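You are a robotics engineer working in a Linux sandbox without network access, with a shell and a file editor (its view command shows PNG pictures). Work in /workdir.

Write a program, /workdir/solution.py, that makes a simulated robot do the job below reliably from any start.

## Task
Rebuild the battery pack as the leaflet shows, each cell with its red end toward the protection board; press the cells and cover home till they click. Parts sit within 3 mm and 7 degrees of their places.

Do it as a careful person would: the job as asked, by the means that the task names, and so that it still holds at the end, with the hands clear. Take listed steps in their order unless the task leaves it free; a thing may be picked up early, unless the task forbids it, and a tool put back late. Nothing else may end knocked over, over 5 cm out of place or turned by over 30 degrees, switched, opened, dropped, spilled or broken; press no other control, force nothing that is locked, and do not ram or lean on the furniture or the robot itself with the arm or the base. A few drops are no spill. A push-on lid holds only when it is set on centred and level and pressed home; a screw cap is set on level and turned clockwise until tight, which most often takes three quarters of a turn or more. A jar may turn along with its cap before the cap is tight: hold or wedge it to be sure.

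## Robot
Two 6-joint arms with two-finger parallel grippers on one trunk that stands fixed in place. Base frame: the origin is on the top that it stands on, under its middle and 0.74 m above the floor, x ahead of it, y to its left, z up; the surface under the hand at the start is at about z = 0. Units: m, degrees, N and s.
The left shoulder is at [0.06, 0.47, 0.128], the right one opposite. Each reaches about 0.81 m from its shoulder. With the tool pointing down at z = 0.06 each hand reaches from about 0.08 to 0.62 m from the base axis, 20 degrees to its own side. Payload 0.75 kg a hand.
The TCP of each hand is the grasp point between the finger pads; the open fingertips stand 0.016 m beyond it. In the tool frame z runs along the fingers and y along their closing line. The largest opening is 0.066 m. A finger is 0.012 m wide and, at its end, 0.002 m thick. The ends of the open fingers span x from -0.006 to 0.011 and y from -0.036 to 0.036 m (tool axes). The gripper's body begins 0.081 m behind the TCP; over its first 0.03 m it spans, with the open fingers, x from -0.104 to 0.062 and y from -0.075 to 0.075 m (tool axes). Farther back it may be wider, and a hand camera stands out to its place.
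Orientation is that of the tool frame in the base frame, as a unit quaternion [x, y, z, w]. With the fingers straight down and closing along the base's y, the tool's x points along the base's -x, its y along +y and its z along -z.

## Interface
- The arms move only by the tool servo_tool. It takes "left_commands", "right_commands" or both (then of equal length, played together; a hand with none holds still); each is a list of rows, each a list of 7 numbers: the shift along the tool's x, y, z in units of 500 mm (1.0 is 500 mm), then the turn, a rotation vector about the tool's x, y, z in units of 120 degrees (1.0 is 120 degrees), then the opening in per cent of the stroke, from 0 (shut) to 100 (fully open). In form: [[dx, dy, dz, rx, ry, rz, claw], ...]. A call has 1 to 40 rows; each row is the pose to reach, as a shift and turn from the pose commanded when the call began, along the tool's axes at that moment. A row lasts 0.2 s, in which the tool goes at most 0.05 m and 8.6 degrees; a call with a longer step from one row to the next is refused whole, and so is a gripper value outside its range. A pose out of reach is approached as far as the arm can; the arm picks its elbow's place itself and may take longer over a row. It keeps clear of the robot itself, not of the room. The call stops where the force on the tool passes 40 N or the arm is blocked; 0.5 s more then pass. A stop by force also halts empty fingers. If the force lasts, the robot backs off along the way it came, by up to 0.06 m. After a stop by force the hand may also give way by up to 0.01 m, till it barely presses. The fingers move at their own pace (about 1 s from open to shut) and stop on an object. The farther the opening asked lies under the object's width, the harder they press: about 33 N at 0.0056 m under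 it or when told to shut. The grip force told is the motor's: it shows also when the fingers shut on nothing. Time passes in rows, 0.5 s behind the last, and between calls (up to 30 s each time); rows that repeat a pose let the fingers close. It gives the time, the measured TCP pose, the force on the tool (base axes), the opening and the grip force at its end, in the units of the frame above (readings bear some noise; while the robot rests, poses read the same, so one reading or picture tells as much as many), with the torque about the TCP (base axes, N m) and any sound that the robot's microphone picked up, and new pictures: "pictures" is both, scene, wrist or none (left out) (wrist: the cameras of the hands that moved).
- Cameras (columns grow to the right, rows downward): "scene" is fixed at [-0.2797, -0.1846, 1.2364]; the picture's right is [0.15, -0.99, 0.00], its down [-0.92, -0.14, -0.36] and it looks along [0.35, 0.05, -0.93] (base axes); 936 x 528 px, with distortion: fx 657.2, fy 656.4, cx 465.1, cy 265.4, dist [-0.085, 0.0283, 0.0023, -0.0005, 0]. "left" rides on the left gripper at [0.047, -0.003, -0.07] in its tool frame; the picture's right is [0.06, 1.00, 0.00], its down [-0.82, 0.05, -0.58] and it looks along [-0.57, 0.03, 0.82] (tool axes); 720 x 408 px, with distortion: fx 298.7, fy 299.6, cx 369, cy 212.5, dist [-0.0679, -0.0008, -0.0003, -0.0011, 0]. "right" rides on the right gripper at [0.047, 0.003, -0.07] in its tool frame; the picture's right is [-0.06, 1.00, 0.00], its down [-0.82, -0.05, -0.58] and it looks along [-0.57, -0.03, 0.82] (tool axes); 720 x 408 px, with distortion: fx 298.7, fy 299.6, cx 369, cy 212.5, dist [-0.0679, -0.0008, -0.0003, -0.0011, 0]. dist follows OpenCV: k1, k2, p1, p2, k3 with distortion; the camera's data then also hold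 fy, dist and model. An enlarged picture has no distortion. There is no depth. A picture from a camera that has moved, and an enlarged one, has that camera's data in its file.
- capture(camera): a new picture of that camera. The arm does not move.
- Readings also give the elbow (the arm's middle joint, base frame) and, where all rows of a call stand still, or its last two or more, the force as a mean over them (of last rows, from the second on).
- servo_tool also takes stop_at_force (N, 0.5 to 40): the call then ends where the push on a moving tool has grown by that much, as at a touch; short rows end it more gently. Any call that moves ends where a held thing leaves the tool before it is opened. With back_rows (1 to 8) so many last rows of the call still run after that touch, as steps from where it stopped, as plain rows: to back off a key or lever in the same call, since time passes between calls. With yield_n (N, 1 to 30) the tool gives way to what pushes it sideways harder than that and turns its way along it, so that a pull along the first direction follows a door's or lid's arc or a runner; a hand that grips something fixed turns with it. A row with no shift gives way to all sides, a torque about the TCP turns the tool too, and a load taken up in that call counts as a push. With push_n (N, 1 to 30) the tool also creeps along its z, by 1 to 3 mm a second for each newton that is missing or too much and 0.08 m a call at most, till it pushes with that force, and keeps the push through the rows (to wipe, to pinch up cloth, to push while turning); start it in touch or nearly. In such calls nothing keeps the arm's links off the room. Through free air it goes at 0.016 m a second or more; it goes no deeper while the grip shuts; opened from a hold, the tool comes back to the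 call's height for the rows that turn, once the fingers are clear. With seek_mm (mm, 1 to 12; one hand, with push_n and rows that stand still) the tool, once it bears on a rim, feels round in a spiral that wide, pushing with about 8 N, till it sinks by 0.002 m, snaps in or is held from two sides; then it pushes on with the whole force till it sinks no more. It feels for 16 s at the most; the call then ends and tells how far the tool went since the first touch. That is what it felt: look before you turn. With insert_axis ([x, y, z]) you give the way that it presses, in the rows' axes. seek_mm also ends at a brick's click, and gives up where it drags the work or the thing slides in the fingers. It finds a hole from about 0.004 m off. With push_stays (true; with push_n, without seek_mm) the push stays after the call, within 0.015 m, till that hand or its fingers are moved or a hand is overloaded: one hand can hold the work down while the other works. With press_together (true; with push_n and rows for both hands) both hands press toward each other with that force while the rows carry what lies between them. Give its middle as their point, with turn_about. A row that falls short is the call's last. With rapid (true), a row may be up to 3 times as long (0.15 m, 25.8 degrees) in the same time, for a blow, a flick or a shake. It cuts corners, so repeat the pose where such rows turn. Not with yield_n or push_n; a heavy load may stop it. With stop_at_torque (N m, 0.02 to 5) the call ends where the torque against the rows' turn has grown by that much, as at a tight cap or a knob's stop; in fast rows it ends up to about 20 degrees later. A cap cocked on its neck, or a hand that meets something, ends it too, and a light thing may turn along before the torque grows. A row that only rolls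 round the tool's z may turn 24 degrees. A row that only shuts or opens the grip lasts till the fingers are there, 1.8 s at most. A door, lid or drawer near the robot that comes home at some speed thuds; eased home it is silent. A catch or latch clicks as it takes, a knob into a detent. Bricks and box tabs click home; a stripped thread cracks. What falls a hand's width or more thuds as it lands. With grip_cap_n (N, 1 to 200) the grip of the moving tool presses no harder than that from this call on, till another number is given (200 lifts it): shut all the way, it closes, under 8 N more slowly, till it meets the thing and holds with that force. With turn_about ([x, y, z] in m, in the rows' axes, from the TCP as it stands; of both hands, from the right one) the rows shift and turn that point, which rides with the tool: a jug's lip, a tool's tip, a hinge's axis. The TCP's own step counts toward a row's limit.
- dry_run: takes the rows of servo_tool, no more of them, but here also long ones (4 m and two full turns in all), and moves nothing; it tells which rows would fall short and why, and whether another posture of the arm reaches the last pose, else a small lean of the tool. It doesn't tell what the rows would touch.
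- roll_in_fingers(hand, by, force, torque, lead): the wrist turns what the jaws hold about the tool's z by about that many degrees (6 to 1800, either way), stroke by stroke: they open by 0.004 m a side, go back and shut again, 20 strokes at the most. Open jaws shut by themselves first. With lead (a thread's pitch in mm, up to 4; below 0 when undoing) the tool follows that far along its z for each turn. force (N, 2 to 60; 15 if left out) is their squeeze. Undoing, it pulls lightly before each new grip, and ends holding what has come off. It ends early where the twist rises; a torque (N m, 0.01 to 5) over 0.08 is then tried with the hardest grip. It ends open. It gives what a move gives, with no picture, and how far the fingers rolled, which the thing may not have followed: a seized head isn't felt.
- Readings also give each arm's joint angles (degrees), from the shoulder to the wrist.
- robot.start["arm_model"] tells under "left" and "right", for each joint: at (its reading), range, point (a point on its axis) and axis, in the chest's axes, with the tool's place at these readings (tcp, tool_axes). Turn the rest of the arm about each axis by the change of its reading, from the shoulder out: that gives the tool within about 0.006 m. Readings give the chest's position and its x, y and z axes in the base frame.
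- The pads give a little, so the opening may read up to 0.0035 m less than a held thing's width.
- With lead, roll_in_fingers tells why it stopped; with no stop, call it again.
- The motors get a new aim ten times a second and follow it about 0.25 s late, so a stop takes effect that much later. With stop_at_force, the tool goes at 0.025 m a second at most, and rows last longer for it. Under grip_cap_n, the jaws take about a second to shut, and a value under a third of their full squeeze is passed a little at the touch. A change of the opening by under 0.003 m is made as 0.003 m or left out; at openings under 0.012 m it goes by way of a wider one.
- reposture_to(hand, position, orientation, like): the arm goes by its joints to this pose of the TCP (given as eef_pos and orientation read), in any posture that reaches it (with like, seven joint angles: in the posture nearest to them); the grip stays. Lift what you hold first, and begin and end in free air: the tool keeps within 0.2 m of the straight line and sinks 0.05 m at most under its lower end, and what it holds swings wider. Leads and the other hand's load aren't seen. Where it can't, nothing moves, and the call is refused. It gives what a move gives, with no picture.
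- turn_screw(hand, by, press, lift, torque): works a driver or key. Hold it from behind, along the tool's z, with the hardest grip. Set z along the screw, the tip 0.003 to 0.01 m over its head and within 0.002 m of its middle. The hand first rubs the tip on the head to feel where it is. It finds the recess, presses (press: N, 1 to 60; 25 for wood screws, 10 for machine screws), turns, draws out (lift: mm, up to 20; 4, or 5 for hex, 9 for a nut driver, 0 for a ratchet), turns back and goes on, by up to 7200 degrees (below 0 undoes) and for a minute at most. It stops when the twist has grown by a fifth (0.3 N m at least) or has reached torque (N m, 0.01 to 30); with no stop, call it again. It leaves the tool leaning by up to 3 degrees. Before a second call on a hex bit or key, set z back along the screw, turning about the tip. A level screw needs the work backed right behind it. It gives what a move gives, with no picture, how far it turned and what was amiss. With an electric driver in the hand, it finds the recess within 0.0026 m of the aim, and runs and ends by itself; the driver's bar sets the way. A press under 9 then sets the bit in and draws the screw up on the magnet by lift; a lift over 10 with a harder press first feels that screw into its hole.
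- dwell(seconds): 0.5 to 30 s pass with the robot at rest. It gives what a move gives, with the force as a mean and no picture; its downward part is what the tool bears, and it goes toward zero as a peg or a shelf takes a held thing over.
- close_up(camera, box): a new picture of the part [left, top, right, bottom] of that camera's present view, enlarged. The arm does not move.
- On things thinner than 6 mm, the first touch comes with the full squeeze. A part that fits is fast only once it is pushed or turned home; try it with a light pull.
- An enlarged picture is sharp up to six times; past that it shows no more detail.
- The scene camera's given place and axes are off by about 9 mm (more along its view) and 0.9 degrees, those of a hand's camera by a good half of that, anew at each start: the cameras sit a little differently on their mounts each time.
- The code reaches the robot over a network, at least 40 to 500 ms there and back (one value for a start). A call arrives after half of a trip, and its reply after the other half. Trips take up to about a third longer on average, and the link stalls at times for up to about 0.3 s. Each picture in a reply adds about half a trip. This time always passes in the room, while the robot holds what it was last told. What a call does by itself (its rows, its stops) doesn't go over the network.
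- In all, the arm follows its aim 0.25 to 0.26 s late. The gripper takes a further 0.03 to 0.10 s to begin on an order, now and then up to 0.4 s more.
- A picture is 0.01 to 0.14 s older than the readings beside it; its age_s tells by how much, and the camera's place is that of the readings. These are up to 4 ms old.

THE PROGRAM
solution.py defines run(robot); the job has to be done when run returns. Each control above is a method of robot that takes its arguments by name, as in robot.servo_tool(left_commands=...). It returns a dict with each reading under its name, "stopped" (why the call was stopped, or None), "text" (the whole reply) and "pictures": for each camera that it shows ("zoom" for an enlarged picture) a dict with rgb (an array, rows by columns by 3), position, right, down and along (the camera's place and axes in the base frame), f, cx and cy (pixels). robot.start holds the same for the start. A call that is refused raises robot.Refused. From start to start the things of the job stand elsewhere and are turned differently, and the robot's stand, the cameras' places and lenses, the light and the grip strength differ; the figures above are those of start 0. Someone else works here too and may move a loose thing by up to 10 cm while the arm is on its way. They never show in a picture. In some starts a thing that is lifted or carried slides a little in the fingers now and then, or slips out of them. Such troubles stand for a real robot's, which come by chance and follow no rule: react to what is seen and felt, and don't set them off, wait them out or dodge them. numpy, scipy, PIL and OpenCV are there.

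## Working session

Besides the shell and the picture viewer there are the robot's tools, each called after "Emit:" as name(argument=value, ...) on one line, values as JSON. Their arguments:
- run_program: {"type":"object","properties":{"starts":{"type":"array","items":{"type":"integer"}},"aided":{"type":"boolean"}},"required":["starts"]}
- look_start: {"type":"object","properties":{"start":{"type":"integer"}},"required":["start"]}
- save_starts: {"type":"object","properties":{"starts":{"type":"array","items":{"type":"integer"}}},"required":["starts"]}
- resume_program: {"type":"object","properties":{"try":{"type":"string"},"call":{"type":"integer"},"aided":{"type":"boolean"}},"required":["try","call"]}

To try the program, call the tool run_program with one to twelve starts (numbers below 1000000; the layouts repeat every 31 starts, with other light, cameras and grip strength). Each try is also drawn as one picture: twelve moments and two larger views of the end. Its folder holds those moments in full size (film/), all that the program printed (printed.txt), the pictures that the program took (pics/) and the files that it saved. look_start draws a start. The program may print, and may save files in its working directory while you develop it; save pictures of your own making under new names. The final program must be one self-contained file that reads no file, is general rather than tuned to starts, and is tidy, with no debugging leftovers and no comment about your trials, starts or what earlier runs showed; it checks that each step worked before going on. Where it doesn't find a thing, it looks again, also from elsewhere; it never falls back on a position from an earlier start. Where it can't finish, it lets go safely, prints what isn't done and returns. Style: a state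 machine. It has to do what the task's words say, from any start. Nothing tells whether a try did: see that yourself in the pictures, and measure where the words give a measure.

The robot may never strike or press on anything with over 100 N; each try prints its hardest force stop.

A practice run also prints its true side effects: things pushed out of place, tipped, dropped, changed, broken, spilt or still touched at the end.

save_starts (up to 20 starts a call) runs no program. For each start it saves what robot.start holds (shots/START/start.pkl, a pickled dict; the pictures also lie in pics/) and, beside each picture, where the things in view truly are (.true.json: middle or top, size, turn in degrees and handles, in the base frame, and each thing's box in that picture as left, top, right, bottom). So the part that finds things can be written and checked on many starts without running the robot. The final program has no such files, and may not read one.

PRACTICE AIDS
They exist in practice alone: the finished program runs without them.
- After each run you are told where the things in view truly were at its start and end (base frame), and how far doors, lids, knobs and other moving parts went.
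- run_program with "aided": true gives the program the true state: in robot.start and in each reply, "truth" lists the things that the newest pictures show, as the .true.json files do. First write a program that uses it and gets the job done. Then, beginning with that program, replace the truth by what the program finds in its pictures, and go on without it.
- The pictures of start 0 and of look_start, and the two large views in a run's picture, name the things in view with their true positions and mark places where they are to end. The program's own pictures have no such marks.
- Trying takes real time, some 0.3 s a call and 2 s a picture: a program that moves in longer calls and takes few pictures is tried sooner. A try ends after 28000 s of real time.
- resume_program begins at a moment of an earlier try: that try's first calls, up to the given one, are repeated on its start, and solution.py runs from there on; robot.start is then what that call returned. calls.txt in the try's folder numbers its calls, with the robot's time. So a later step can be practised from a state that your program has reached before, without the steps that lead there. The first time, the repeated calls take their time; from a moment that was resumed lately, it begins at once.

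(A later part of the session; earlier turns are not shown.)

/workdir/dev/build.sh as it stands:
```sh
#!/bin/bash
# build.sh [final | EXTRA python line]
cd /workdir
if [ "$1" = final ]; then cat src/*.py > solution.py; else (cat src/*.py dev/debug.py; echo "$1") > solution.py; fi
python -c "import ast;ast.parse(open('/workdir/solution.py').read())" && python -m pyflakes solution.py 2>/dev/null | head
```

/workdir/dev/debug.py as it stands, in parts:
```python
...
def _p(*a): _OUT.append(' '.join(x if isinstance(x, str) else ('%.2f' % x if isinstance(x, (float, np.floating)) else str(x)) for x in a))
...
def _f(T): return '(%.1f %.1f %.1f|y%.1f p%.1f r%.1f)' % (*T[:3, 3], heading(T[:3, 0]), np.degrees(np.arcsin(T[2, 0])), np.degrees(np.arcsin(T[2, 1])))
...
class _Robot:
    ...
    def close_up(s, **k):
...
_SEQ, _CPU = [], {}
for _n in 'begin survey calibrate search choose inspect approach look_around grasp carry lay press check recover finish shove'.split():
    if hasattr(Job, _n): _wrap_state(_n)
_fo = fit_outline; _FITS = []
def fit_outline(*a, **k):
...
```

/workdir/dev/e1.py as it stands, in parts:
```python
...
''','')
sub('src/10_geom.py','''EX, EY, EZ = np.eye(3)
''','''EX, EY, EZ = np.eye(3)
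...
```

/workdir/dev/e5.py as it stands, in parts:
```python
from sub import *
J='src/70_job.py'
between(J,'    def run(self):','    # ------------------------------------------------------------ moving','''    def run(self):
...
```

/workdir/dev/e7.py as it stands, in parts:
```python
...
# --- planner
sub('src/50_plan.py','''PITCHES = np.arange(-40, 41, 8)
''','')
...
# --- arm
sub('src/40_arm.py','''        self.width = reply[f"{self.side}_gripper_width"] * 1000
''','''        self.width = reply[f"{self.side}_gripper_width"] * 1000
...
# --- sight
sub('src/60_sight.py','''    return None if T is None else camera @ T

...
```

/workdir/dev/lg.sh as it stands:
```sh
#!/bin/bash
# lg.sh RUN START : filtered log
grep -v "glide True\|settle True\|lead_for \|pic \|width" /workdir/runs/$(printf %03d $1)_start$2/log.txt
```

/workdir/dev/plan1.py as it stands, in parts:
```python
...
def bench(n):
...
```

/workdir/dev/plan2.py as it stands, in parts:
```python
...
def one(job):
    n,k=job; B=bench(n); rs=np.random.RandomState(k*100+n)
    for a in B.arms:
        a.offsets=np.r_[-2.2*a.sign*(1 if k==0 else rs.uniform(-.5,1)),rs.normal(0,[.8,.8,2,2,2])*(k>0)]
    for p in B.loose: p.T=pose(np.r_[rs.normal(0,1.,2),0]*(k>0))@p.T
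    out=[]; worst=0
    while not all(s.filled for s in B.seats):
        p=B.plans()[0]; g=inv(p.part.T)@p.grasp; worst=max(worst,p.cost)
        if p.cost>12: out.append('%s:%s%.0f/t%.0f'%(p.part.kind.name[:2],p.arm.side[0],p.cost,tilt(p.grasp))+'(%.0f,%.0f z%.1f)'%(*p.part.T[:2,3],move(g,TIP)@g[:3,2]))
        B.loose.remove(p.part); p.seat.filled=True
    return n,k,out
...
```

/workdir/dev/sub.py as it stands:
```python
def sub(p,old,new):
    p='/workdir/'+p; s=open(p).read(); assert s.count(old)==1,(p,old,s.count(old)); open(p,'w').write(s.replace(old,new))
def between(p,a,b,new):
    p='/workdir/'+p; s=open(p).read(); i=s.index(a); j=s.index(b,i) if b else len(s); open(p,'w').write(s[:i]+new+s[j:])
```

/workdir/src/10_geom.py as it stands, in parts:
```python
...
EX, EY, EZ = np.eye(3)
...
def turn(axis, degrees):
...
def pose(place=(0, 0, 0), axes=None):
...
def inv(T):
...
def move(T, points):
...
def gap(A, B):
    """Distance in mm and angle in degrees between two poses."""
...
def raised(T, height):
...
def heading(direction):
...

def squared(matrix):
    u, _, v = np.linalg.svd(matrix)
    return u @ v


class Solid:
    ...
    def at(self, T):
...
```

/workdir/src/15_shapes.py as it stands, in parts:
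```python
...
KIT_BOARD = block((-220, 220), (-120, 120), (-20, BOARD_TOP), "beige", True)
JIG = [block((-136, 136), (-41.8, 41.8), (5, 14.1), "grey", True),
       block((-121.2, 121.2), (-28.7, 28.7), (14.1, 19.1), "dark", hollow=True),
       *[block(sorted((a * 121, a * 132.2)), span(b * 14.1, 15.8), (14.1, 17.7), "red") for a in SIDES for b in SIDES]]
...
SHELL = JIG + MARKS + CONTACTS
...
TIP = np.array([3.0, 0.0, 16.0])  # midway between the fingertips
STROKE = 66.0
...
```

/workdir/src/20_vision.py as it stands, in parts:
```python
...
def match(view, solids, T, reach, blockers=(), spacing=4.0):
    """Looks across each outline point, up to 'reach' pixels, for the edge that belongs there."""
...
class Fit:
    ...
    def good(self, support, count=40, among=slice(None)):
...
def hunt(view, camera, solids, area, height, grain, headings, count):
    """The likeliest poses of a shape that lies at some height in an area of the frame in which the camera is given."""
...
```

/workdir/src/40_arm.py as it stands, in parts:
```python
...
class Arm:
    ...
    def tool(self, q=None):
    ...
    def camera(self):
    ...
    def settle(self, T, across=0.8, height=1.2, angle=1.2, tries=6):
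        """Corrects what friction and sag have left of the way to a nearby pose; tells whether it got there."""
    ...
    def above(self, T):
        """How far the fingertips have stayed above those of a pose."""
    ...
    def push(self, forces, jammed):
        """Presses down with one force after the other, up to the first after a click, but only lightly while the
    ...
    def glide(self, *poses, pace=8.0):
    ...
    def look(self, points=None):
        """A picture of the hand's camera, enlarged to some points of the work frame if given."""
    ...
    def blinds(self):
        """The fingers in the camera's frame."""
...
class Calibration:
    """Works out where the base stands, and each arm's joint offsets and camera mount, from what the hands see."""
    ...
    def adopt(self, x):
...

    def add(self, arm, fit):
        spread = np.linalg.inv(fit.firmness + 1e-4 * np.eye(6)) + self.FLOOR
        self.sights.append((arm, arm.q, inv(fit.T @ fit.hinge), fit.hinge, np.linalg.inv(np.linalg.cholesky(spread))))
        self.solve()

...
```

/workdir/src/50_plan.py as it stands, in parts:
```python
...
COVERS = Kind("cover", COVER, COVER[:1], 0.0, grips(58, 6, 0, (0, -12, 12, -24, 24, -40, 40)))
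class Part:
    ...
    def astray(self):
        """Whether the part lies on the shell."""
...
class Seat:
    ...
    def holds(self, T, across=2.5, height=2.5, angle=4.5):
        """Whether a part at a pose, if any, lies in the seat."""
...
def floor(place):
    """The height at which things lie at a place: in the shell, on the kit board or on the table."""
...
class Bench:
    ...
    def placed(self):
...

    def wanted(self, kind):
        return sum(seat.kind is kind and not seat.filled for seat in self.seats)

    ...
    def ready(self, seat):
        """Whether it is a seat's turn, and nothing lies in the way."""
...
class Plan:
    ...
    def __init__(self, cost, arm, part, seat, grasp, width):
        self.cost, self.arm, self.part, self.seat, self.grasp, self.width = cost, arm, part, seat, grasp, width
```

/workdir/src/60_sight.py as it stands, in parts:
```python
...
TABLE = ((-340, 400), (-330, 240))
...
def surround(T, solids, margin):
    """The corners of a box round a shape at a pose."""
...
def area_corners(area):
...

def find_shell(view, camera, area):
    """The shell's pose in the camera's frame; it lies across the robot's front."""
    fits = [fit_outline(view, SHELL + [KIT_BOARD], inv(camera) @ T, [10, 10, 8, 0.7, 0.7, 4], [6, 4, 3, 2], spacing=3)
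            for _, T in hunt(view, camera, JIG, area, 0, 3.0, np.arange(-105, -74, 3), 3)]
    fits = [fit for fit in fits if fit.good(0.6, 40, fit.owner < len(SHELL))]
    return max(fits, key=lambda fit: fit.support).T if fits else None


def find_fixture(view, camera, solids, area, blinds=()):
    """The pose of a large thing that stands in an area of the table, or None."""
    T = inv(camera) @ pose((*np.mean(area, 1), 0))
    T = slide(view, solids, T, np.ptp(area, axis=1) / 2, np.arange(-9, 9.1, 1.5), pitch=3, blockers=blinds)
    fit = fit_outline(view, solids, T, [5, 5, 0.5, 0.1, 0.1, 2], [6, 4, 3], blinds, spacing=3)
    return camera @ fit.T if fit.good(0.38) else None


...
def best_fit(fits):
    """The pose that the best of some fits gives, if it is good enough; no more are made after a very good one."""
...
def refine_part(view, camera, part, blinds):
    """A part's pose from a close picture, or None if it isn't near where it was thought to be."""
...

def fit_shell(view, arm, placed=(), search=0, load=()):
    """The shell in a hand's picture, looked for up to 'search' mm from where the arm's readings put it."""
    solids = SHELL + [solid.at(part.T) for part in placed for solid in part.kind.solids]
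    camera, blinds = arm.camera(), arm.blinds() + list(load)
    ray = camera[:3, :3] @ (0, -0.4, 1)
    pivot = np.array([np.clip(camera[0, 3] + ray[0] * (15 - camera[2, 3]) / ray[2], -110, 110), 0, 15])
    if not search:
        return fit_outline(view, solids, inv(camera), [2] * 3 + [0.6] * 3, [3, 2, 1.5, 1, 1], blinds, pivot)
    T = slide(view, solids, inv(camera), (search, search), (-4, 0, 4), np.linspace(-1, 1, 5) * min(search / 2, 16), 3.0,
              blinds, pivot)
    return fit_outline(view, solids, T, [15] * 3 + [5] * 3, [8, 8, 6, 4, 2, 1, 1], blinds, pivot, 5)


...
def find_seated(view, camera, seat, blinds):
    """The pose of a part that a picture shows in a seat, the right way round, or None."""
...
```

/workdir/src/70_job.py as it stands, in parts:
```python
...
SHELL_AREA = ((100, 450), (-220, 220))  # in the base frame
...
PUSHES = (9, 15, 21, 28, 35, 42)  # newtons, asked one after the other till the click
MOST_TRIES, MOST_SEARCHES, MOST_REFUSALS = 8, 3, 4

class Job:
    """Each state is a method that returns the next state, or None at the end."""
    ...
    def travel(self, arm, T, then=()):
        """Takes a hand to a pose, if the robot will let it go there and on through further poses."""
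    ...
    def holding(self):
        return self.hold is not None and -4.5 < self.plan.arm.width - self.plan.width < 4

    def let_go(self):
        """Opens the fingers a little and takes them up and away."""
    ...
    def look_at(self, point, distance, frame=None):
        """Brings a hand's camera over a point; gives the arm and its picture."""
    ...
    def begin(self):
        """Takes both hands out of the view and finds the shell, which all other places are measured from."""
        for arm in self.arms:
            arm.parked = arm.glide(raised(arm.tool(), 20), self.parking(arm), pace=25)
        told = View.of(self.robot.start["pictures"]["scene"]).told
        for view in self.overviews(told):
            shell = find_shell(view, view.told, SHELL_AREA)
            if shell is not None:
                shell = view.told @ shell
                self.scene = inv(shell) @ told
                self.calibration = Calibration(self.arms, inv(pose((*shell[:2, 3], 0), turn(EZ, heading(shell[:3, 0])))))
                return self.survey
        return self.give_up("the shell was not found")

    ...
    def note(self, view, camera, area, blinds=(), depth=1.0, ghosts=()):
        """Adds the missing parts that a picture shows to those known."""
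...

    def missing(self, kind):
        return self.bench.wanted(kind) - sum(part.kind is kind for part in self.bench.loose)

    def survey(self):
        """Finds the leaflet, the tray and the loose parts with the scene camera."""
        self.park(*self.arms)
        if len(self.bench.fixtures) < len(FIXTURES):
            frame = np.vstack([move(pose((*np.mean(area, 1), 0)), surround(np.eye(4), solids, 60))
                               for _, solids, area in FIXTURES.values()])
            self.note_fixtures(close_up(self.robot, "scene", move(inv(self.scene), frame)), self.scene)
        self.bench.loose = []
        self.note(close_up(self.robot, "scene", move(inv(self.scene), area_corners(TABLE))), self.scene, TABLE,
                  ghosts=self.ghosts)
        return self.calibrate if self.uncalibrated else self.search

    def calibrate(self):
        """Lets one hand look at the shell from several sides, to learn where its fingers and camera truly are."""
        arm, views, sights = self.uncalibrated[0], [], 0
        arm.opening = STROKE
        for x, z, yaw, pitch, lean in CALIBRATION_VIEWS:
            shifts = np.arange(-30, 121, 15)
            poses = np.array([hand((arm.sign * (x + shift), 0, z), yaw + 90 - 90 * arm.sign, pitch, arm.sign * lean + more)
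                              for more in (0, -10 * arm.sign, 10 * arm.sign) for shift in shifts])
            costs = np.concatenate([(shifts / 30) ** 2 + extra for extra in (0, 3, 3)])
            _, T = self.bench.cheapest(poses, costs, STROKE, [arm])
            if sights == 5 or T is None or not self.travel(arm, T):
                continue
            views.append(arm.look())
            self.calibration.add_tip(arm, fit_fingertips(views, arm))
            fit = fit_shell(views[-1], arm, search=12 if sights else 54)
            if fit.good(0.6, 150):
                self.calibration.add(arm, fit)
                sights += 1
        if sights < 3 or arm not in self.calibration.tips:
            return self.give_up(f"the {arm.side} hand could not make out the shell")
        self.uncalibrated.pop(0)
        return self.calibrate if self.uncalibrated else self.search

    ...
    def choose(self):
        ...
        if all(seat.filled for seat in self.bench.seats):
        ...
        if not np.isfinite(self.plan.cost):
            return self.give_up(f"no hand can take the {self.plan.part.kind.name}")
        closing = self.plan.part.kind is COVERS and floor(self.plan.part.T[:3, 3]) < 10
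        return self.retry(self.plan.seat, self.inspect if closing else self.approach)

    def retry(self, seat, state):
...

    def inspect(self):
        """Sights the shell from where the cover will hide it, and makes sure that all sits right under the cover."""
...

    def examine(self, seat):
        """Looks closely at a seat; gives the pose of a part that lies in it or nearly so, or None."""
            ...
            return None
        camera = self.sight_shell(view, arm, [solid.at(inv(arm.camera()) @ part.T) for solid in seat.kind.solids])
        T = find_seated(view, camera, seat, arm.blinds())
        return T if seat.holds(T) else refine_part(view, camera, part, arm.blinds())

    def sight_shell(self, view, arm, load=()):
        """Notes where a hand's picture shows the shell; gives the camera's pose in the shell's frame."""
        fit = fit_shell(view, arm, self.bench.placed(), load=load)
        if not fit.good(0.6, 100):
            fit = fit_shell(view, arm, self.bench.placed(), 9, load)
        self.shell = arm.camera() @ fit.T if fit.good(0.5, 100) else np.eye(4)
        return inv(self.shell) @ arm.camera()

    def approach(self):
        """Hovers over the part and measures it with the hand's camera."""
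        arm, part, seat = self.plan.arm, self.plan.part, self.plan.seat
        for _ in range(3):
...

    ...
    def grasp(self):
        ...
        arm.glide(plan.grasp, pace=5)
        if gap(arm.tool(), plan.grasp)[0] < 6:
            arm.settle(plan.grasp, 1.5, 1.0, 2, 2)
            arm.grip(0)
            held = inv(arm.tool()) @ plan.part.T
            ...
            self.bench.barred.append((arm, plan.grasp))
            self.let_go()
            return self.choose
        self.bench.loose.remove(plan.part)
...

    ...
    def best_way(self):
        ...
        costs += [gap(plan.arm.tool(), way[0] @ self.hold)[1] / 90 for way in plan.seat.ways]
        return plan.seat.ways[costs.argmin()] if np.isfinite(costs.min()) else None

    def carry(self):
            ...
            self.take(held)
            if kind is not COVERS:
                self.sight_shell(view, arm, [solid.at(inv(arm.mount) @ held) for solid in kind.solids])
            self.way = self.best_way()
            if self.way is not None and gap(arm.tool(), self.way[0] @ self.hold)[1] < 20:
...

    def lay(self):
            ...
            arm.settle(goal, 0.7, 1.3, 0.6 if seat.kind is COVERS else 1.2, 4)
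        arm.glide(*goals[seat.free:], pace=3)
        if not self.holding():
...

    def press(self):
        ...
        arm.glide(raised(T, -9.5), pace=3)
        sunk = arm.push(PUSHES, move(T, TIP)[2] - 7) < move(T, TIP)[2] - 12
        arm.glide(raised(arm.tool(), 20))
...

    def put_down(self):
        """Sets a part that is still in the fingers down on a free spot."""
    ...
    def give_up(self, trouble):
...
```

```bash
cd /workdir && cat > dev/t34.py <<'EOF'
import glob,re,numpy as np
S={}; F={}
for f in sorted(glob.glob('/workdir/runs/%s_*/log.txt'%__import__('sys').argv[1])):
    st=None; k=0; kind=''
    for l in open(f):
        if l.startswith('> '): st=l.split()[1]; k=0
        m=re.match(r'   plan (cell|protection|cover)',l)
        if m: kind=m.group(1)
        m=re.match(r'   fit_shell \[(.*)\] ([\d.]+)/(\d+)\(e([\d.]+)/(\d+)',l)
        if m: S.setdefault(st,[]).append((float(m.group(2)),int(m.group(3)),float(m.group(4)),int(m.group(5)),np.abs(np.array(m.group(1).split(),float)[:3]).max(),f.split('/')[3]))
        m=re.match(r'      glide \w+ \(.*\) \[(.*)\] \[(.*)\]',l)
        if m and st=='lay': F.setdefault((kind,k),[]).append(float(m.group(2).split()[2])); k+=1
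for st,v in S.items():
    print(st,len(v),'lowest',sorted(v)[:6]); print('   ends',sorted(v,key=lambda x:x[2])[:4]); print('   n',sorted(v,key=lambda x:x[3])[:2]); print('   shift',np.percentile([x[4] for x in v],[50,90,99]))
for k,v in sorted(F.items()): print(k,len(v),np.sort(v)[-8:])
EOF
python dev/t34.py 016
```

```text
calibrate 120 lowest [(0.84, 382, 0.45, 94, np.float64(0.5), '016_start3'), (0.84, 467, 0.69, 105, np.float64(0.3), '016_start3'), (0.85, 501, 0.78, 106, np.float64(0.7), '016_start27'), (0.85, 511, 0.55, 108, np.float64(0.6), '016_start10'), (0.86, 465, 0.55, 116, np.float64(0.8), '016_start10'), (0.86, 543, 0.6, 102, np.float64(0.8), '016_start6')]
   ends [(0.84, 382, 0.45, 94, np.float64(0.5), '016_start3'), (0.85, 511, 0.55, 108, np.float64(0.6), '016_start10'), (0.86, 465, 0.55, 116, np.float64(0.8), '016_start10'), (0.92, 567, 0.58, 106, np.float64(1.2), '016_start30')]
   n [(0.93, 505, 0.66, 86, np.float64(13.6), '016_start30'), (0.96, 534, 0.78, 87, np.float64(2.7), '016_start1')]
   shift [ 1.     9.34  21.407]
carry 86 lowest [(0.49, 500, 0.07, 227, np.float64(1.6), '016_start1'), (0.54, 286, 0.14, 124, np.float64(1.6), '016_start1'), (0.61, 417, 0.18, 174, np.float64(0.6), '016_start1'), (0.65, 443, 0.29, 158, np.float64(0.6), '016_start6'), (0.66, 375, 0.2, 132, np.float64(0.2), '016_start6'), (0.69, 425, 0.39, 169, np.float64(0.9), '016_start6')]
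   ends [(0.49, 500, 0.07, 227, np.float64(1.6), '016_start1'), (0.54, 286, 0.14, 124, np.float64(1.6), '016_start1'), (0.72, 524, 0.15, 94, np.float64(1.8), '016_start1'), (0.61, 417, 0.18, 174, np.float64(0.6), '016_start1')]
   n [(0.89, 369, 0.97, 39, np.float64(0.7), '016_start10'), (0.93, 433, 0.92, 39, np.float64(0.5), '016_start4')]
   shift [0.6  1.4  3.32]
check 12 lowest [(0.82, 763, 0.74, 331, np.float64(0.6), '016_start3'), (0.87, 768, 0.89, 337, np.float64(1.6), '016_start7'), (0.88, 762, 0.86, 337, np.float64(0.5), '016_start10'), (0.9, 761, 0.78, 332, np.float64(0.3), '016_start25'), (0.91, 765, 0.85, 335, np.float64(0.6), '016_start4'), (0.91, 965, 0.83, 253, np.float64(0.7), '016_start6')]
   ends [(0.82, 763, 0.74, 331, np.float64(0.6), '016_start3'), (0.9, 761, 0.78, 332, np.float64(0.3), '016_start25'), (0.91, 965, 0.83, 253, np.float64(0.7), '016_start6'), (0.91, 765, 0.85, 335, np.float64(0.6), '016_start4')]
   n [(0.91, 965, 0.83, 253, np.float64(0.7), '016_start6'), (0.82, 763, 0.74, 331, np.float64(0.6), '016_start3')]
   shift [0.6   0.89  1.523]
inspect 32 lowest [(0.81, 891, 0.64, 221, np.float64(0.3), '016_start7'), (0.85, 889, 0.66, 291, np.float64(1.4), '016_start17'), (0.86, 854, 0.69, 277, np.float64(2.9), '016_start1'), (0.86, 964, 0.68, 230, np.float64(0.3), '016_start7'), (0.87, 864, 0.68, 208, np.float64(0.3), '016_start3'), (0.87, 867, 0.68, 212, np.float64(0.6), '016_start4')]
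   ends [(0.81, 891, 0.64, 221, np.float64(0.3), '016_start7'), (0.85, 889, 0.66, 291, np.float64(1.4), '016_start17'), (0.87, 891, 0.66, 220, np.float64(0.4), '016_start22'), (0.87, 876, 0.67, 212, np.float64(0.4), '016_start25')]
   n [(0.93, 844, 0.77, 151, np.float64(3.4), '016_start1'), (0.9, 658, 0.81, 175, np.float64(0.8), '016_start7')]
   shift [0.5  1.36 3.4 ]
('cell', 0) 70 [ 2.7  3.   3.2  3.3  5.3  8.2 12.  14.2]
('cell', 1) 70 [ 5.1  5.6 20.6 25.3 26.  29.6 30.3 37.9]
('cell', 2) 70 [ 9.5 10.5 10.5 10.6 11.6 13.1 35.  35.4]
('cell', 3) 70 [-2.5 -2.5 -2.4 -2.4 -2.1 -2.   1.6  3.7]
('cover', 0) 13 [1.9 1.9 1.9 1.9 1.9 2.  2.1 2.3]
('cover', 1) 13 [1.6 1.7 2.1 2.1 2.2 2.3 2.4 2.6]
('cover', 2) 13 [1.8 1.9 2.2 2.4 2.4 2.5 2.6 3.3]
('cover', 3) 13 [10.  10.8 11.6 11.6 12.3 13.4 13.4 16.3]
('cover', 4) 13 [-3.7 -3.7 -3.4 -3.4 -3.2 -3.2 -3.1 -2.9]
('protection', 0) 14 [1.7 1.9 2.  2.6 2.7 3.1 3.4 4.7]
('protection', 1) 14 [1.4 1.5 1.6 1.8 2.  2.1 2.5 2.5]
('protection', 2) 14 [13.3 13.9 13.9 14.2 14.3 14.4 14.6 19.3]
('protection', 3) 14 [-3.6 -3.6 -3.5 -3.4 -3.  -2.6 -2.6 -2.5]
```

```bash
cd /workdir/dev && cat > e8.py <<'EOF'
from sub import *
sub('src/10_geom.py','''def squared(matrix):''','''def flattened(T):
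    """What a pose has of a shift and a turn on the table."""
    return pose((*T[:2, 3], 0), turn(EZ, heading(T[:3, 0])))


def squared(matrix):''')
sub('src/40_arm.py','''    def add(self, arm, fit):''','''    def rebase(self, T):
        self.base = T @ self.base
        self.adopt(self.x)

    def add(self, arm, fit):''')
sub('src/50_plan.py','''    def wanted(self, kind):''','''    def pack(self):
        """The looks of the shell with all that it holds."""
        return SHELL + [solid.at(part.T) for part in self.placed() for solid in part.kind.solids]

    def wanted(self, kind):''')
sub('src/50_plan.py','''        self.cost, self.arm, self.part, self.seat, self.grasp, self.width = cost, arm, part, seat, grasp, width
''','''        self.cost, self.arm, self.part, self.seat, self.grasp, self.width = cost, arm, part, seat, grasp, width
        self.misses = 0
''')
between('src/60_sight.py','def find_shell','def find_fixture','''def find_shell(view, camera, pack, area, facing):
    """The shell's pose in an area of the frame in which the camera is given, or None."""
    fits = [fit_outline(view, pack + [KIT_BOARD], inv(camera) @ T, [10, 10, 8, 0.7, 0.7, 4], [6, 4, 3, 2], spacing=3)
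            for _, T in hunt(view, camera, JIG, area, 0, 3.0, facing + np.arange(-15, 16, 3), 3)]
    fits = [fit for fit in fits if fit.good(0.6, 40, fit.owner < len(pack))]
    return camera @ max(fits, key=lambda fit: fit.support).T if fits else None


''')
between('src/60_sight.py','def fit_shell','    camera, blinds = arm.camera(), arm','''def fit_shell(view, arm, solids, search, load=()):
    """The shell in a hand's picture, looked for up to 'search' mm from where the arm's readings put it."""
''')
J='src/70_job.py'
sub(J,'MOST_TRIES, MOST_SEARCHES, MOST_REFUSALS = 8, 3, 4','MOST_TRIES, MOST_MISSES, MOST_SEARCHES, MOST_REFUSALS = 12, 3, 3, 4')
sub(J,'self.plan.width < 4','self.plan.width < 1.5')
sub(J,'''            shell = find_shell(view, view.told, SHELL_AREA)
            if shell is not None:
                shell = view.told @ shell
                self.scene = inv(shell) @ told
                self.calibration = Calibration(self.arms, inv(pose((*shell[:2, 3], 0), turn(EZ, heading(shell[:3, 0])))))
''','''            shell = find_shell(view, view.told, SHELL, SHELL_AREA, -90)
            if shell is not None:
                self.scene, self.calibration = inv(shell) @ told, Calibration(self.arms, inv(flattened(shell)))
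''')
sub(J,'''        self.bench.loose = []
        self.note(close_up(self.robot, "scene", move(inv(self.scene), area_corners(TABLE))), self.scene, TABLE,
                  ghosts=self.ghosts)
''','''        view = close_up(self.robot, "scene", move(inv(self.scene), area_corners(TABLE)))
        self.keep_centred(find_shell(view, self.scene, self.bench.pack(), ((-130, 130), (-130, 130)), 0), 8)
        self.bench.loose = []
        self.note(view, self.scene, TABLE, ghosts=self.ghosts)
''')
sub(J,'''    def missing(self, kind):''','''    def keep_centred(self, shell, tolerance):
        """If the shell has been shifted, measures all places from it anew. Gives its pose after that."""
        if shell is None or np.abs(move(shell, JIG[0].corners) - JIG[0].corners)[:, :2].max() < tolerance:
            return shell
        back = inv(flattened(shell))
        self.scene = back @ self.scene
        self.calibration.rebase(back)
        self.bench.fixtures = {name: [solid.at(back) for solid in solids] for name, solids in self.bench.fixtures.items()}
        return back @ shell

    def missing(self, kind):''')
sub(J,'fit_shell(views[-1], arm, search=12 if sights else 54)','fit_shell(views[-1], arm, SHELL, 12 if sights else 54)')
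sub(J,'''            return self.give_up(f"no hand can take the {self.plan.part.kind.name}")
        closing = self.plan.part.kind is COVERS and floor(self.plan.part.T[:3, 3]) < 10
''','''            return self.retry(self.plan.seat, self.reconsider)
        closing = self.plan.part.kind is COVERS and not self.plan.part.astray()
''')
sub(J,'''    def inspect(self):''','''    def reconsider(self):
        """No grip seems to work: measures the part closely, and gives the grips that failed another chance."""
        part, self.bench.barred = self.plan.part, []
        arm, view = self.look_at(part.T[:3, 3], 150, surround(part.T, part.kind.solids, 25))
        T = None if view is None else refine_part(view, arm.camera(), part, arm.blinds())
        if T is None:
            self.ghosts.append(part)
            return self.survey
        part.T = Part(part.kind, T).T
        return self.choose

    def inspect(self):''')
between(J,'    def sight_shell','    def approach','''    def sight_shell(self, view, arm, load=()):
        """Notes where a hand's picture shows the shell; tells whether it does."""
        T = best_fit(fit_shell(view, arm, self.bench.pack(), search, load) for search in (0, 9, 30))
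        self.shell = np.eye(4) if T is None else self.keep_centred(arm.camera() @ T, 4)
        return T is not None

    def seated(self, view, arm, seat):
        """The pose of a part that a hand's picture shows in a seat, or None."""
        return find_seated(view, inv(self.shell) @ arm.camera(), seat, arm.blinds())

''')
sub(J,'''        camera = self.sight_shell(view, arm, [solid.at(inv(arm.camera()) @ part.T) for solid in seat.kind.solids])
        T = find_seated(view, camera, seat, arm.blinds())
        return T if seat.holds(T) else refine_part(view, camera, part, arm.blinds())
''','''        self.sight_shell(view, arm, [solid.at(inv(arm.camera()) @ part.T) for solid in seat.kind.solids])
        T = self.seated(view, arm, seat)
        return T if seat.holds(T) else refine_part(view, inv(self.shell) @ arm.camera(), part, arm.blinds())
''')
EOF
python e8.py; sed -n '/def inspect/,/def examine/p' ../src/70_job.py; grep -A22 "> inspect" ../runs/016_start7/log.txt | cut -c1-170 | head -60
```

```text
    def inspect(self):
        """Sights the shell from where the cover will hide it, and makes sure that all sits right under the cover."""
        plan, inside = self.plan, self.bench.seats[:-1]
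        arm, view = plan.arm, None
        arm.opening = STROKE
        if self.travel(arm, plan.seat.ways[0, 0] @ inv(plan.part.T) @ plan.grasp):
            view = arm.look()
            self.sight_shell(view, arm)
        shell = self.shell
        for seat in inside if not self.inspected else ():
            if view is None or not seat.holds(find_seated(view, inv(self.shell) @ arm.camera(), seat, arm.blinds())):
                arm, view = self.look_at(seat.poses[0][:3, 3], 150)
                if view is not None and not seat.holds(find_seated(view, self.sight_shell(view, arm), seat, arm.blinds())):
                    seat.filled = seat.holds(self.examine(seat), 3, 3, 7)
                    view = None
        self.shell, self.inspected = shell, all(seat.filled for seat in inside)
        return self.approach if self.inspected else self.survey

    def examine(self, seat):
> inspect call 350
   pic 35 right f228
   fit_shell [ 0.2  0.3 -0.  -0.2 -0.  -0.1] 0.86/964(e0.68/230)
   find_seated False protection board (104.2 0.3 17.9|y-90.2 p-0.0 r-0.4) 0.21/117(e0.26/43)
   pic 36 right f228
   fit_shell [-0.3  0.5 -0.8 -0.3 -0.1  0. ] 0.90/658(e0.81/175)
   find_seated True protection board (103.9 0.3 19.1|y-89.8 p0.4 r0.1) 0.74/176(e0.76/55)
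   find_seated True cell 1 of the far row (56.6 15.0 26.6|y-0.3 p1.2 r-0.0) 0.94/152(e0.84/31)
   find_seated False cell 2 of the far row (-13.0 15.0 26.0|y0.0 p0.0 r-0.0) 0.00/0(e0.00/0)
   pic 37 right f228
   fit_shell [-0.3  0.3 -0.2 -0.2  0.  -0. ] 0.81/891(e0.64/221)
   find_seated True cell 2 of the far row (-13.0 15.0 26.3|y0.2 p0.2 r-0.1) 0.95/160(e0.84/45)
   find_seated True cell 3 of the far row (-81.9 15.1 26.3|y-0.6 p0.1 r0.1) 0.84/111(e0.61/36)
   find_seated True cell 1 of the near row (55.6 -14.6 27.0|y-0.3 p0.2 r0.1) 0.77/128(e0.68/44)
   find_seated True cell 2 of the near row (-12.9 -14.6 26.6|y0.2 p0.1 r0.2) 0.86/160(e0.82/45)
   find_seated True cell 3 of the near row (-81.4 -14.4 27.7|y0.1 p0.2 r0.2) 0.71/118(e0.54/37)
> approach call 360
   pic 38 right f310
   refine_part (-0.7 100.1 3.5|y-3.0 p-0.2 r-0.0) 0.80/650(e1.00/58)
   plan right 0.10 (-0.7 100.1 9.5|t0)
> grasp call 363
      glide True (-0.2 102.2 30.4|t0) [0.5 2.1 0.8] [1.6 0.3 2.9]
      settle True [ 0.6 -0.5 -0.5] 0.45
```

```bash
cd /workdir/dev && cat > e9.py <<'EOF'
from sub import *
J='src/70_job.py'
between(J,'    def inspect(self):','    def examine','''    def inspect(self):
        """Makes sure that all sits right before the cover goes on."""
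        inside, arm, view = self.bench.seats[:-1], None, None
        for seat in inside:
            if view is None or not seat.holds(self.seated(view, arm, seat)):
                arm, view = self.look_at(seat.poses[0][:3, 3], 150)
                if view is not None and not (self.sight_shell(view, arm) and seat.holds(self.seated(view, arm, seat))):
                    seat.filled, view = seat.holds(self.examine(seat), 3, 3, 7), None
        self.inspected = all(seat.filled for seat in inside)
        return self.take_aim if self.inspected else self.survey

    def take_aim(self):
        """Sights the shell with the empty hand, from where the cover will hide it."""
        plan, arm = self.plan, self.plan.arm
        arm.opening = STROKE
        there = self.travel(arm, plan.seat.ways[0, 0] @ inv(plan.part.T) @ plan.grasp)
        return self.approach if there and self.sight_shell(arm.look(), arm) else self.survey

''')
sub(J,'''        closing = self.plan.part.kind is COVERS and not self.plan.part.astray()
        return self.retry(self.plan.seat, self.inspect if closing else self.approach)
''','''        if self.plan.part.kind is COVERS and not self.plan.part.astray():
            return self.retry(self.plan.seat, self.take_aim if self.inspected else self.inspect)
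        return self.retry(self.plan.seat, self.approach)
''')
sub(J,'''        if gap(arm.tool(), plan.grasp)[0] < 6:
            arm.settle(plan.grasp, 1.5, 1.0, 2, 2)
''','''        if gap(arm.tool(), plan.grasp)[0] < 7:
            arm.settle(plan.grasp, 1.5, 1.0, 2, 2)
            if arm.bearing:
                arm.glide(raised(arm.tool(), arm.above(plan.grasp)))
''')
sub(J,'''        return plan.seat.ways[costs.argmin()] if np.isfinite(costs.min()) else None''',
'''        return plan.seat.ways[costs.argmin()] if np.isfinite(costs.min()) and self.bench.ready(plan.seat) else None''')
sub(J,'''            if kind is not COVERS:
                self.sight_shell(view, arm, [solid.at(inv(arm.mount) @ held) for solid in kind.solids])
''','''            load = [solid.at(inv(arm.mount) @ held) for solid in kind.solids]
            if kind is not COVERS and not self.sight_shell(view, arm, load):
                break
''')
between(J,'''        arm.glide(*goals[seat.free:], pace=3)''','''        self.let_go()
        seat.clicked''','''            if arm.bearing:
                return self.back_off
        arm.glide(*goals[seat.free:], pace=3)
        if not self.holding():
            return self.recover
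        if (inv(self.shell) @ arm.tool() @ inv(self.hold) - seat.poses[0])[2, 3] > seat.proud:
            return self.back_off
''')
sub(J,'''    def put_down(self):''','''    def back_off(self):
        """The part has met something on its way in: lifts it for another try or, after some, starts afresh."""
        plan = self.plan
        plan.arm.glide(raised(plan.arm.tool(), 25))
        plan.misses += 1
        return self.retry(plan.seat, self.carry if plan.misses < MOST_MISSES else self.recover)

    def put_down(self):''')
sub(J,'''        sunk = arm.push(PUSHES, move(T, TIP)[2] - 7) < move(T, TIP)[2] - 12''','''        sunk = arm.push(PUSHES, move(T, TIP)[2] - 7) < move(T, TIP)[2] - 12''')
sub('dev/debug.py',"'begin survey calibrate search choose inspect approach look_around grasp carry lay press check recover finish shove'","'begin survey calibrate search choose reconsider inspect take_aim approach look_around grasp carry lay back_off press check recover finish'")
sub('dev/debug.py',"_fo = fit_outline;","""_kc = Job.keep_centred
def _kc2(s, shell, tol):
    r = _kc(s, shell, tol)
    if r is not shell: _p('   RECENTRED', _f(shell))
    return r
Job.keep_centred = _kc2
_fo = fit_outline;""")
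sub('dev/plan2.py',"-2.2*a.sign*(1 if k==0 else rs.uniform(-.5,1))","-2.8*(1 if k==0 else rs.uniform(-.5,1))")
EOF
python e9.py; ./build.sh; export OMP_NUM_THREADS=1 OPENBLAS_NUM_THREADS=1; time python plan2.py 1
```

```text
4 0 ce:l30/t18(-231,58 z2.0)
11 0 ce:r16/t33(131,-214 z-1.3)
15 0 ce:l13/t32(-18,-115 z2.8)
25 0 ce:r21/t42(89,-215 z1.0)
27 0 ce:r14/t37(39,-190 z0.9)
29 0 pr:r49/t44(182,-134 z-6.5) ce:l52/t54(5,-187 z-2.0)
30 0 ce:l18/t37(-136,-135 z0.9)
real	4m56.404s
user	9m30.739s
sys	0m4.466s
```

Emit:
run_program(starts=[60,37])

```text
start 60: the program ran to its end; ended at 1003 s after 465 calls; force stops 0; side effects: none; picture: runs/017_start60/film.png
truly, at the start (base frame, m): green protection board middle [0.049, -0.082, 0.013], turned -81.0 degrees; green cell middle [0.101, 0.25, 0.015], turned -90.0 degrees; green cell middle [0.101, 0.15, 0.015], turned 90.0 degrees; green cell middle [-0.004, 0.095, 0.009], turned 117.0 degrees; green cell middle [0.101, -0.05, 0.015], turned 90.0 degrees; green cell middle [0.183, 0.28, 0.015], turned 90.0 degrees; green cell middle [0.292, 0.289, 0.014], turned -91.0 degrees; battery cover middle [0.271, 0.08, 0.014], turned -90.0 degrees; yellow cloth middle [0.296, 0.496, 0.023], its own corners [[0.317, 0.385, 0.005], [0.327, 0.499, 0.005], [0.217, 0.572, 0.005], [0.351, 0.464, 0.005]], 21% lying open; grey tray middle [0.288, 0.475, 0.02], turned -90.0 degrees
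truly, at the end (base frame, m): green protection board middle [-0.042, -0.103, 0.01], turned -66.0 degrees; green cell middle [0.101, 0.25, 0.015], turned -90.0 degrees; green cell middle [0.101, 0.15, 0.015], turned 90.0 degrees; green cell middle [-0.004, 0.095, 0.009], turned 117.0 degrees; green cell middle [0.101, -0.051, 0.015], turned 89.0 degrees; green cell middle [0.183, 0.28, 0.015], turned 90.0 degrees; green cell middle [0.292, 0.289, 0.014], turned -91.0 degrees; battery cover middle [0.271, 0.08, 0.014], turned -90.0 degrees; yellow cloth middle [0.296, 0.496, 0.023], its own corners [[0.317, 0.385, 0.005], [0.327, 0.499, 0.005], [0.217, 0.572, 0.005], [0.351, 0.464, 0.005]], 21% lying open; grey tray middle [0.288, 0.475, 0.02], turned -90.0 degrees
Stopped because the protection board took too many tries. Not done: protection board, cell 1 of the far row, cell 2 of the far row, cell 3 of the far row, cell 1 of the near row, cell 2 of the near row, cell 3 of the near row, cover.
be su ca ca se ch lo ch lo ch re su se ch re su se ch re su se ch re su se ch re su se ch re su se ch re su se ch re su se ch re su se ch re su se ch fi  126 pics 465 calls

start 37: the program ran to its end; ended at 521 s after 326 calls; force stops 0; side effects: none; picture: runs/017_start37/film.png
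truly, at the start (base frame, m): green protection board middle [0.176, -0.279, 0.014], turned 34.0 degrees; green cell middle [0.075, 0.089, 0.014], turned -91.0 degrees; green cell middle [0.101, 0.0, 0.015], turned 90.0 degrees; green cell middle [0.084, -0.109, 0.014], turned -155.0 degrees; green cell middle [0.101, -0.2, 0.015], turned 90.0 degrees; green cell middle [0.199, 0.13, 0.014], turned -176.0 degrees; green cell middle [0.314, 0.15, 0.009], turned -82.0 degrees; battery cover middle [0.271, -0.07, 0.014], turned -90.0 degrees; yellow cloth middle [0.296, 0.347, 0.023], its own corners [[0.317, 0.235, 0.005], [0.327, 0.349, 0.005], [0.217, 0.422, 0.005], [0.351, 0.314, 0.005]], 21% lying open; grey tray middle [0.288, 0.325, 0.02], turned -90.0 degrees; battery leaflet middle [0.427, -0.075, 0.133], turned -89.0 degrees; battery shell middle [0.183, -0.05, 0.019], turned -90.0 degrees; beige kit board middle [0.183, -0.05, 0.006], turned -90.0 degrees
truly, at the end (base frame, m): green protection board middle [0.183, -0.154, 0.028], turned 91.0 degrees; green cell middle [0.198, 0.032, 0.026], turned -90.0 degrees; battery cover middle [0.183, -0.05, 0.029], turned -90.0 degrees; yellow cloth middle [0.296, 0.347, 0.023], its own corners [[0.317, 0.235, 0.005], [0.327, 0.349, 0.005], [0.217, 0.422, 0.005], [0.351, 0.314, 0.005]], 21% lying open; grey tray middle [0.288, 0.325, 0.02], turned -90.0 degrees
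The pack is assembled.
be su ca ca se ch ch ch pr ch pr ch pr ch pr ch pr ch pr ch in ta pr ch fi  36 pics 326 calls
```

```bash
cd /workdir && dev/lg.sh 17 60 | sed -n '/> choose/,$p' | cut -c1-200 | head -70
```

```text
> choose call 78
   plan protection board right 27.37 (184.1 -132.5 0.7|y-81.4 p-1.6 r-0.0) (184.1 -132.7 9.7|t38) try 1
> approach call 78
   refine_part None 0.53/320(e0.32/202) 0.17/356(e0.19/205) 0.15/379(e0.11/183)
   plan right 27.37 (184.1 -132.7 9.7|t38)
> look_around call 83
   loose ce(-190.0 109.1 13.9|y0.5 p-0.1 r0.0) ce(-148.9 -81.8 14.0|y-0.2 p-0.1 r-0.0) ce(-49.2 -81.8 14.0|y-179.9 p-0.1 r0.0) ce(150.2 -81.7 14.0|y179.9 p-0.1 r0.0) co(18.7 88.4 4.7|y-0.5 p0.7 r-0.1)
> choose call 85
   plan protection board left 50.23 (182.6 -135.7 1.3|y-79.9 p-4.3 r0.1) (182.7 -136.3 10.3|t48) try 2
> approach call 85
   refine_part None 0.11/315(e0.16/217) 0.31/297(e0.24/247) 0.11/370(e0.15/251)
   plan left 50.23 (182.7 -136.3 10.3|t48)
> look_around call 91
   loose ce(-190.0 109.1 13.9|y0.5 p-0.1 r0.0) ce(-148.9 -81.8 14.0|y-0.2 p-0.1 r-0.0) ce(-49.2 -81.8 14.0|y-179.9 p-0.1 r0.0) ce(150.2 -81.7 14.0|y179.9 p-0.1 r0.0) co(18.7 88.4 4.7|y-0.5 p0.7 r-0.1)
> choose call 93
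   plan protection board right inf (205.7 -228.2 -1.8|y-66.5 p0.0 r-0.0) (205.7 -228.2 7.2|t52) try 3
> reconsider call 93
> survey call 93
   find_shell (1.0 -0.8 1.5|y0.0 p0.0 r-0.0) 0.73/830(e0.69/328) 0.37/800(e0.06/318) 0.45/876(e0.27/337)
   loose ce(-189.8 108.9 14.0|y0.4 p-0.1 r0.0) ce(151.3 -81.1 14.0|y178.6 p-0.0 r0.0) ce(-148.9 -81.8 14.0|y-0.2 p-0.1 r-0.0) ce(-49.2 -81.8 14.0|y-179.9 p-0.1 r0.0) co(18.7 88.5 4.7|y-0.5 p0.7 r-0.1)
> search call 96
   loose ce(-189.8 108.9 14.0|y0.4 p-0.1 r0.0) ce(151.3 -81.1 14.0|y178.6 p-0.0 r0.0) ce(-148.9 -81.8 14.0|y-0.2 p-0.1 r-0.0) ce(-49.2 -81.8 14.0|y-179.9 p-0.1 r0.0) co(18.7 88.5 4.7|y-0.5 p0.7 r-0.1)
> choose call 131
   plan protection board right inf (203.1 -223.4 -0.6|y113.8 p0.5 r0.0) (203.1 -223.5 8.4|t52) try 4
> reconsider call 131
> survey call 131
   find_shell (0.5 -0.4 0.8|y-0.0 p0.1 r0.0) 0.73/830(e0.70/329) 0.36/800(e0.05/318) 0.45/875(e0.26/336)
   loose ce(-190.0 109.1 13.9|y0.4 p-0.1 r0.0) ce(151.2 -81.1 14.0|y178.6 p-0.0 r0.0) ce(-148.9 -81.8 14.0|y-0.2 p-0.1 r-0.0) ce(-49.2 -81.9 14.0|y-179.9 p-0.1 r0.0) co(18.7 88.5 4.7|y-0.5 p0.7 r-0.1)
> search call 133
   loose ce(-190.0 109.1 13.9|y0.4 p-0.1 r0.0) ce(151.2 -81.1 14.0|y178.6 p-0.0 r0.0) ce(-148.9 -81.8 14.0|y-0.2 p-0.1 r-0.0) ce(-49.2 -81.9 14.0|y-179.9 p-0.1 r0.0) co(18.7 88.5 4.7|y-0.5 p0.7 r-0.1)
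> choose call 168
   plan protection board right inf (201.9 -224.1 -0.6|y-66.5 p-0.8 r0.0) (202.0 -224.2 8.4|t51) try 5
> reconsider call 168
> survey call 168
   find_shell (0.9 -0.8 1.4|y0.0 p0.0 r-0.0) 0.73/830(e0.70/328) 0.36/801(e0.06/319) 0.45/875(e0.27/334)
   loose ce(-189.8 109.0 14.0|y0.4 p-0.1 r0.0) ce(151.2 -81.1 14.0|y178.6 p-0.0 r0.0) ce(-148.9 -81.8 14.0|y-0.2 p-0.1 r-0.0) ce(-49.2 -81.8 14.0|y-179.9 p-0.1 r0.0) co(18.7 88.4 4.7|y-0.5 p0.7 r-0.1)
> search call 170
   loose ce(-189.8 109.0 14.0|y0.4 p-0.1 r0.0) ce(151.2 -81.1 14.0|y178.6 p-0.0 r0.0) ce(-148.9 -81.8 14.0|y-0.2 p-0.1 r-0.0) ce(-49.2 -81.8 14.0|y-179.9 p-0.1 r0.0) co(18.7 88.4 4.7|y-0.5 p0.7 r-0.1)
> choose call 205
   plan protection board right inf (203.4 -223.7 -1.0|y-66.2 p-0.5 r-0.0) (203.4 -223.7 8.0|t52) try 6
> reconsider call 205
> survey call 205
   find_shell (0.3 -0.3 0.6|y-0.0 p0.1 r0.0) 0.74/829(e0.71/329) 0.36/800(e0.05/318) 0.45/875(e0.26/335)
   loose ce(-190.0 109.1 13.9|y0.4 p-0.1 r0.0) ce(151.2 -81.1 14.0|y178.5 p-0.0 r0.0) ce(-148.9 -81.8 14.0|y-0.2 p-0.1 r-0.0) ce(-49.2 -81.8 14.0|y-179.9 p-0.1 r0.0) co(18.7 88.4 4.7|y-0.5 p0.7 r-0.1)
> search call 207
   loose ce(-190.0 109.1 13.9|y0.4 p-0.1 r0.0) ce(151.2 -81.1 14.0|y178.5 p-0.0 r0.0) ce(-148.9 -81.8 14.0|y-0.2 p-0.1 r-0.0) ce(-49.2 -81.8 14.0|y-179.9 p-0.1 r0.0) co(18.7 88.4 4.7|y-0.5 p0.7 r-0.1)
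> choose call 242
   plan protection board right inf (203.4 -224.1 -1.4|y-66.2 p-0.3 r-0.0) (203.4 -224.1 7.6|t52) try 7
> reconsider call 242
> survey call 242
   find_shell (1.0 -0.9 1.6|y-0.0 p0.0 r-0.1) 0.73/830(e0.69/328) 0.37/800(e0.05/318) 0.46/876(e0.27/337)
   loose ce(-189.8 109.0 14.0|y0.4 p-0.1 r0.0) ce(151.3 -81.1 14.0|y178.5 p-0.0 r0.0) ce(-148.9 -81.8 14.0|y-0.2 p-0.1 r-0.0) ce(-49.2 -81.8 14.0|y-180.0 p-0.1 r0.0) co(18.7 88.5 4.7|y-0.5 p0.7 r-0.1)
> search call 244
   loose ce(-189.8 109.0 14.0|y0.4 p-0.1 r0.0) ce(151.3 -81.1 14.0|y178.5 p-0.0 r0.0) ce(-148.9 -81.8 14.0|y-0.2 p-0.1 r-0.0) ce(-49.2 -81.8 14.0|y-180.0 p-0.1 r0.0) co(18.7 88.5 4.7|y-0.5 p0.7 r-0.1)
> choose call 279
   plan protection board right inf (202.8 -223.7 -1.0|y-65.9 p-0.4 r-0.1) (202.8 -223.7 8.0|t52) try 8
> reconsider call 279
> survey call 279
   find_shell (0.4 -0.4 0.7|y-0.0 p0.1 r0.0) 0.73/829(e0.70/329) 0.37/800(e0.06/318) 0.46/875(e0.27/335)
   loose ce(-189.8 109.0 14.0|y0.4 p-0.1 r0.0) ce(151.3 -81.2 14.0|y178.6 p-0.0 r0.0) ce(-148.9 -81.8 14.0|y-0.2 p-0.0 r-0.0) ce(-49.2 -81.8 14.0|y-179.8 p-0.1 r0.0) co(18.7 88.5 4.7|y-0.5 p0.7 r-0.1)
> search call 281
   loose ce(-189.8 109.0 14.0|y0.4 p-0.1 r0.0) ce(151.3 -81.2 14.0|y178.6 p-0.0 r0.0) ce(-148.9 -81.8 14.0|y-0.2 p-0.0 r-0.0) ce(-49.2 -81.8 14.0|y-179.8 p-0.1 r0.0) co(18.7 88.5 4.7|y-0.5 p0.7 r-0.1)
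> choose call 316
   plan protection board right inf (202.4 -223.3 -0.4|y113.4 p1.1 r-0.0) (202.4 -223.5 8.6|t53) try 9
> reconsider call 316
> survey call 316
   find_shell (0.9 -0.8 1.4|y-0.0 p0.0 r-0.0) 0.74/830(e0.71/328) 0.37/800(e0.05/318) 0.46/876(e0.27/337)
   loose ce(-189.8 109.0 14.0|y0.4 p-0.1 r0.0) ce(151.3 -81.2 14.0|y178.6 p-0.0 r0.0) ce(-148.9 -81.8 14.0|y-0.2 p-0.1 r-0.0) ce(-49.2 -81.9 14.0|y-179.9 p-0.1 r0.0) co(18.7 88.5 4.7|y-0.5 p0.7 r-0.1)
> search call 318
   loose ce(-189.8 109.0 14.0|y0.4 p-0.1 r0.0) ce(151.3 -81.2 14.0|y178.6 p-0.0 r0.0) ce(-148.9 -81.8 14.0|y-0.2 p-0.1 r-0.0) ce(-49.2 -81.9 14.0|y-179.9 p-0.1 r0.0) co(18.7 88.5 4.7|y-0.5 p0.7 r-0.1)
```

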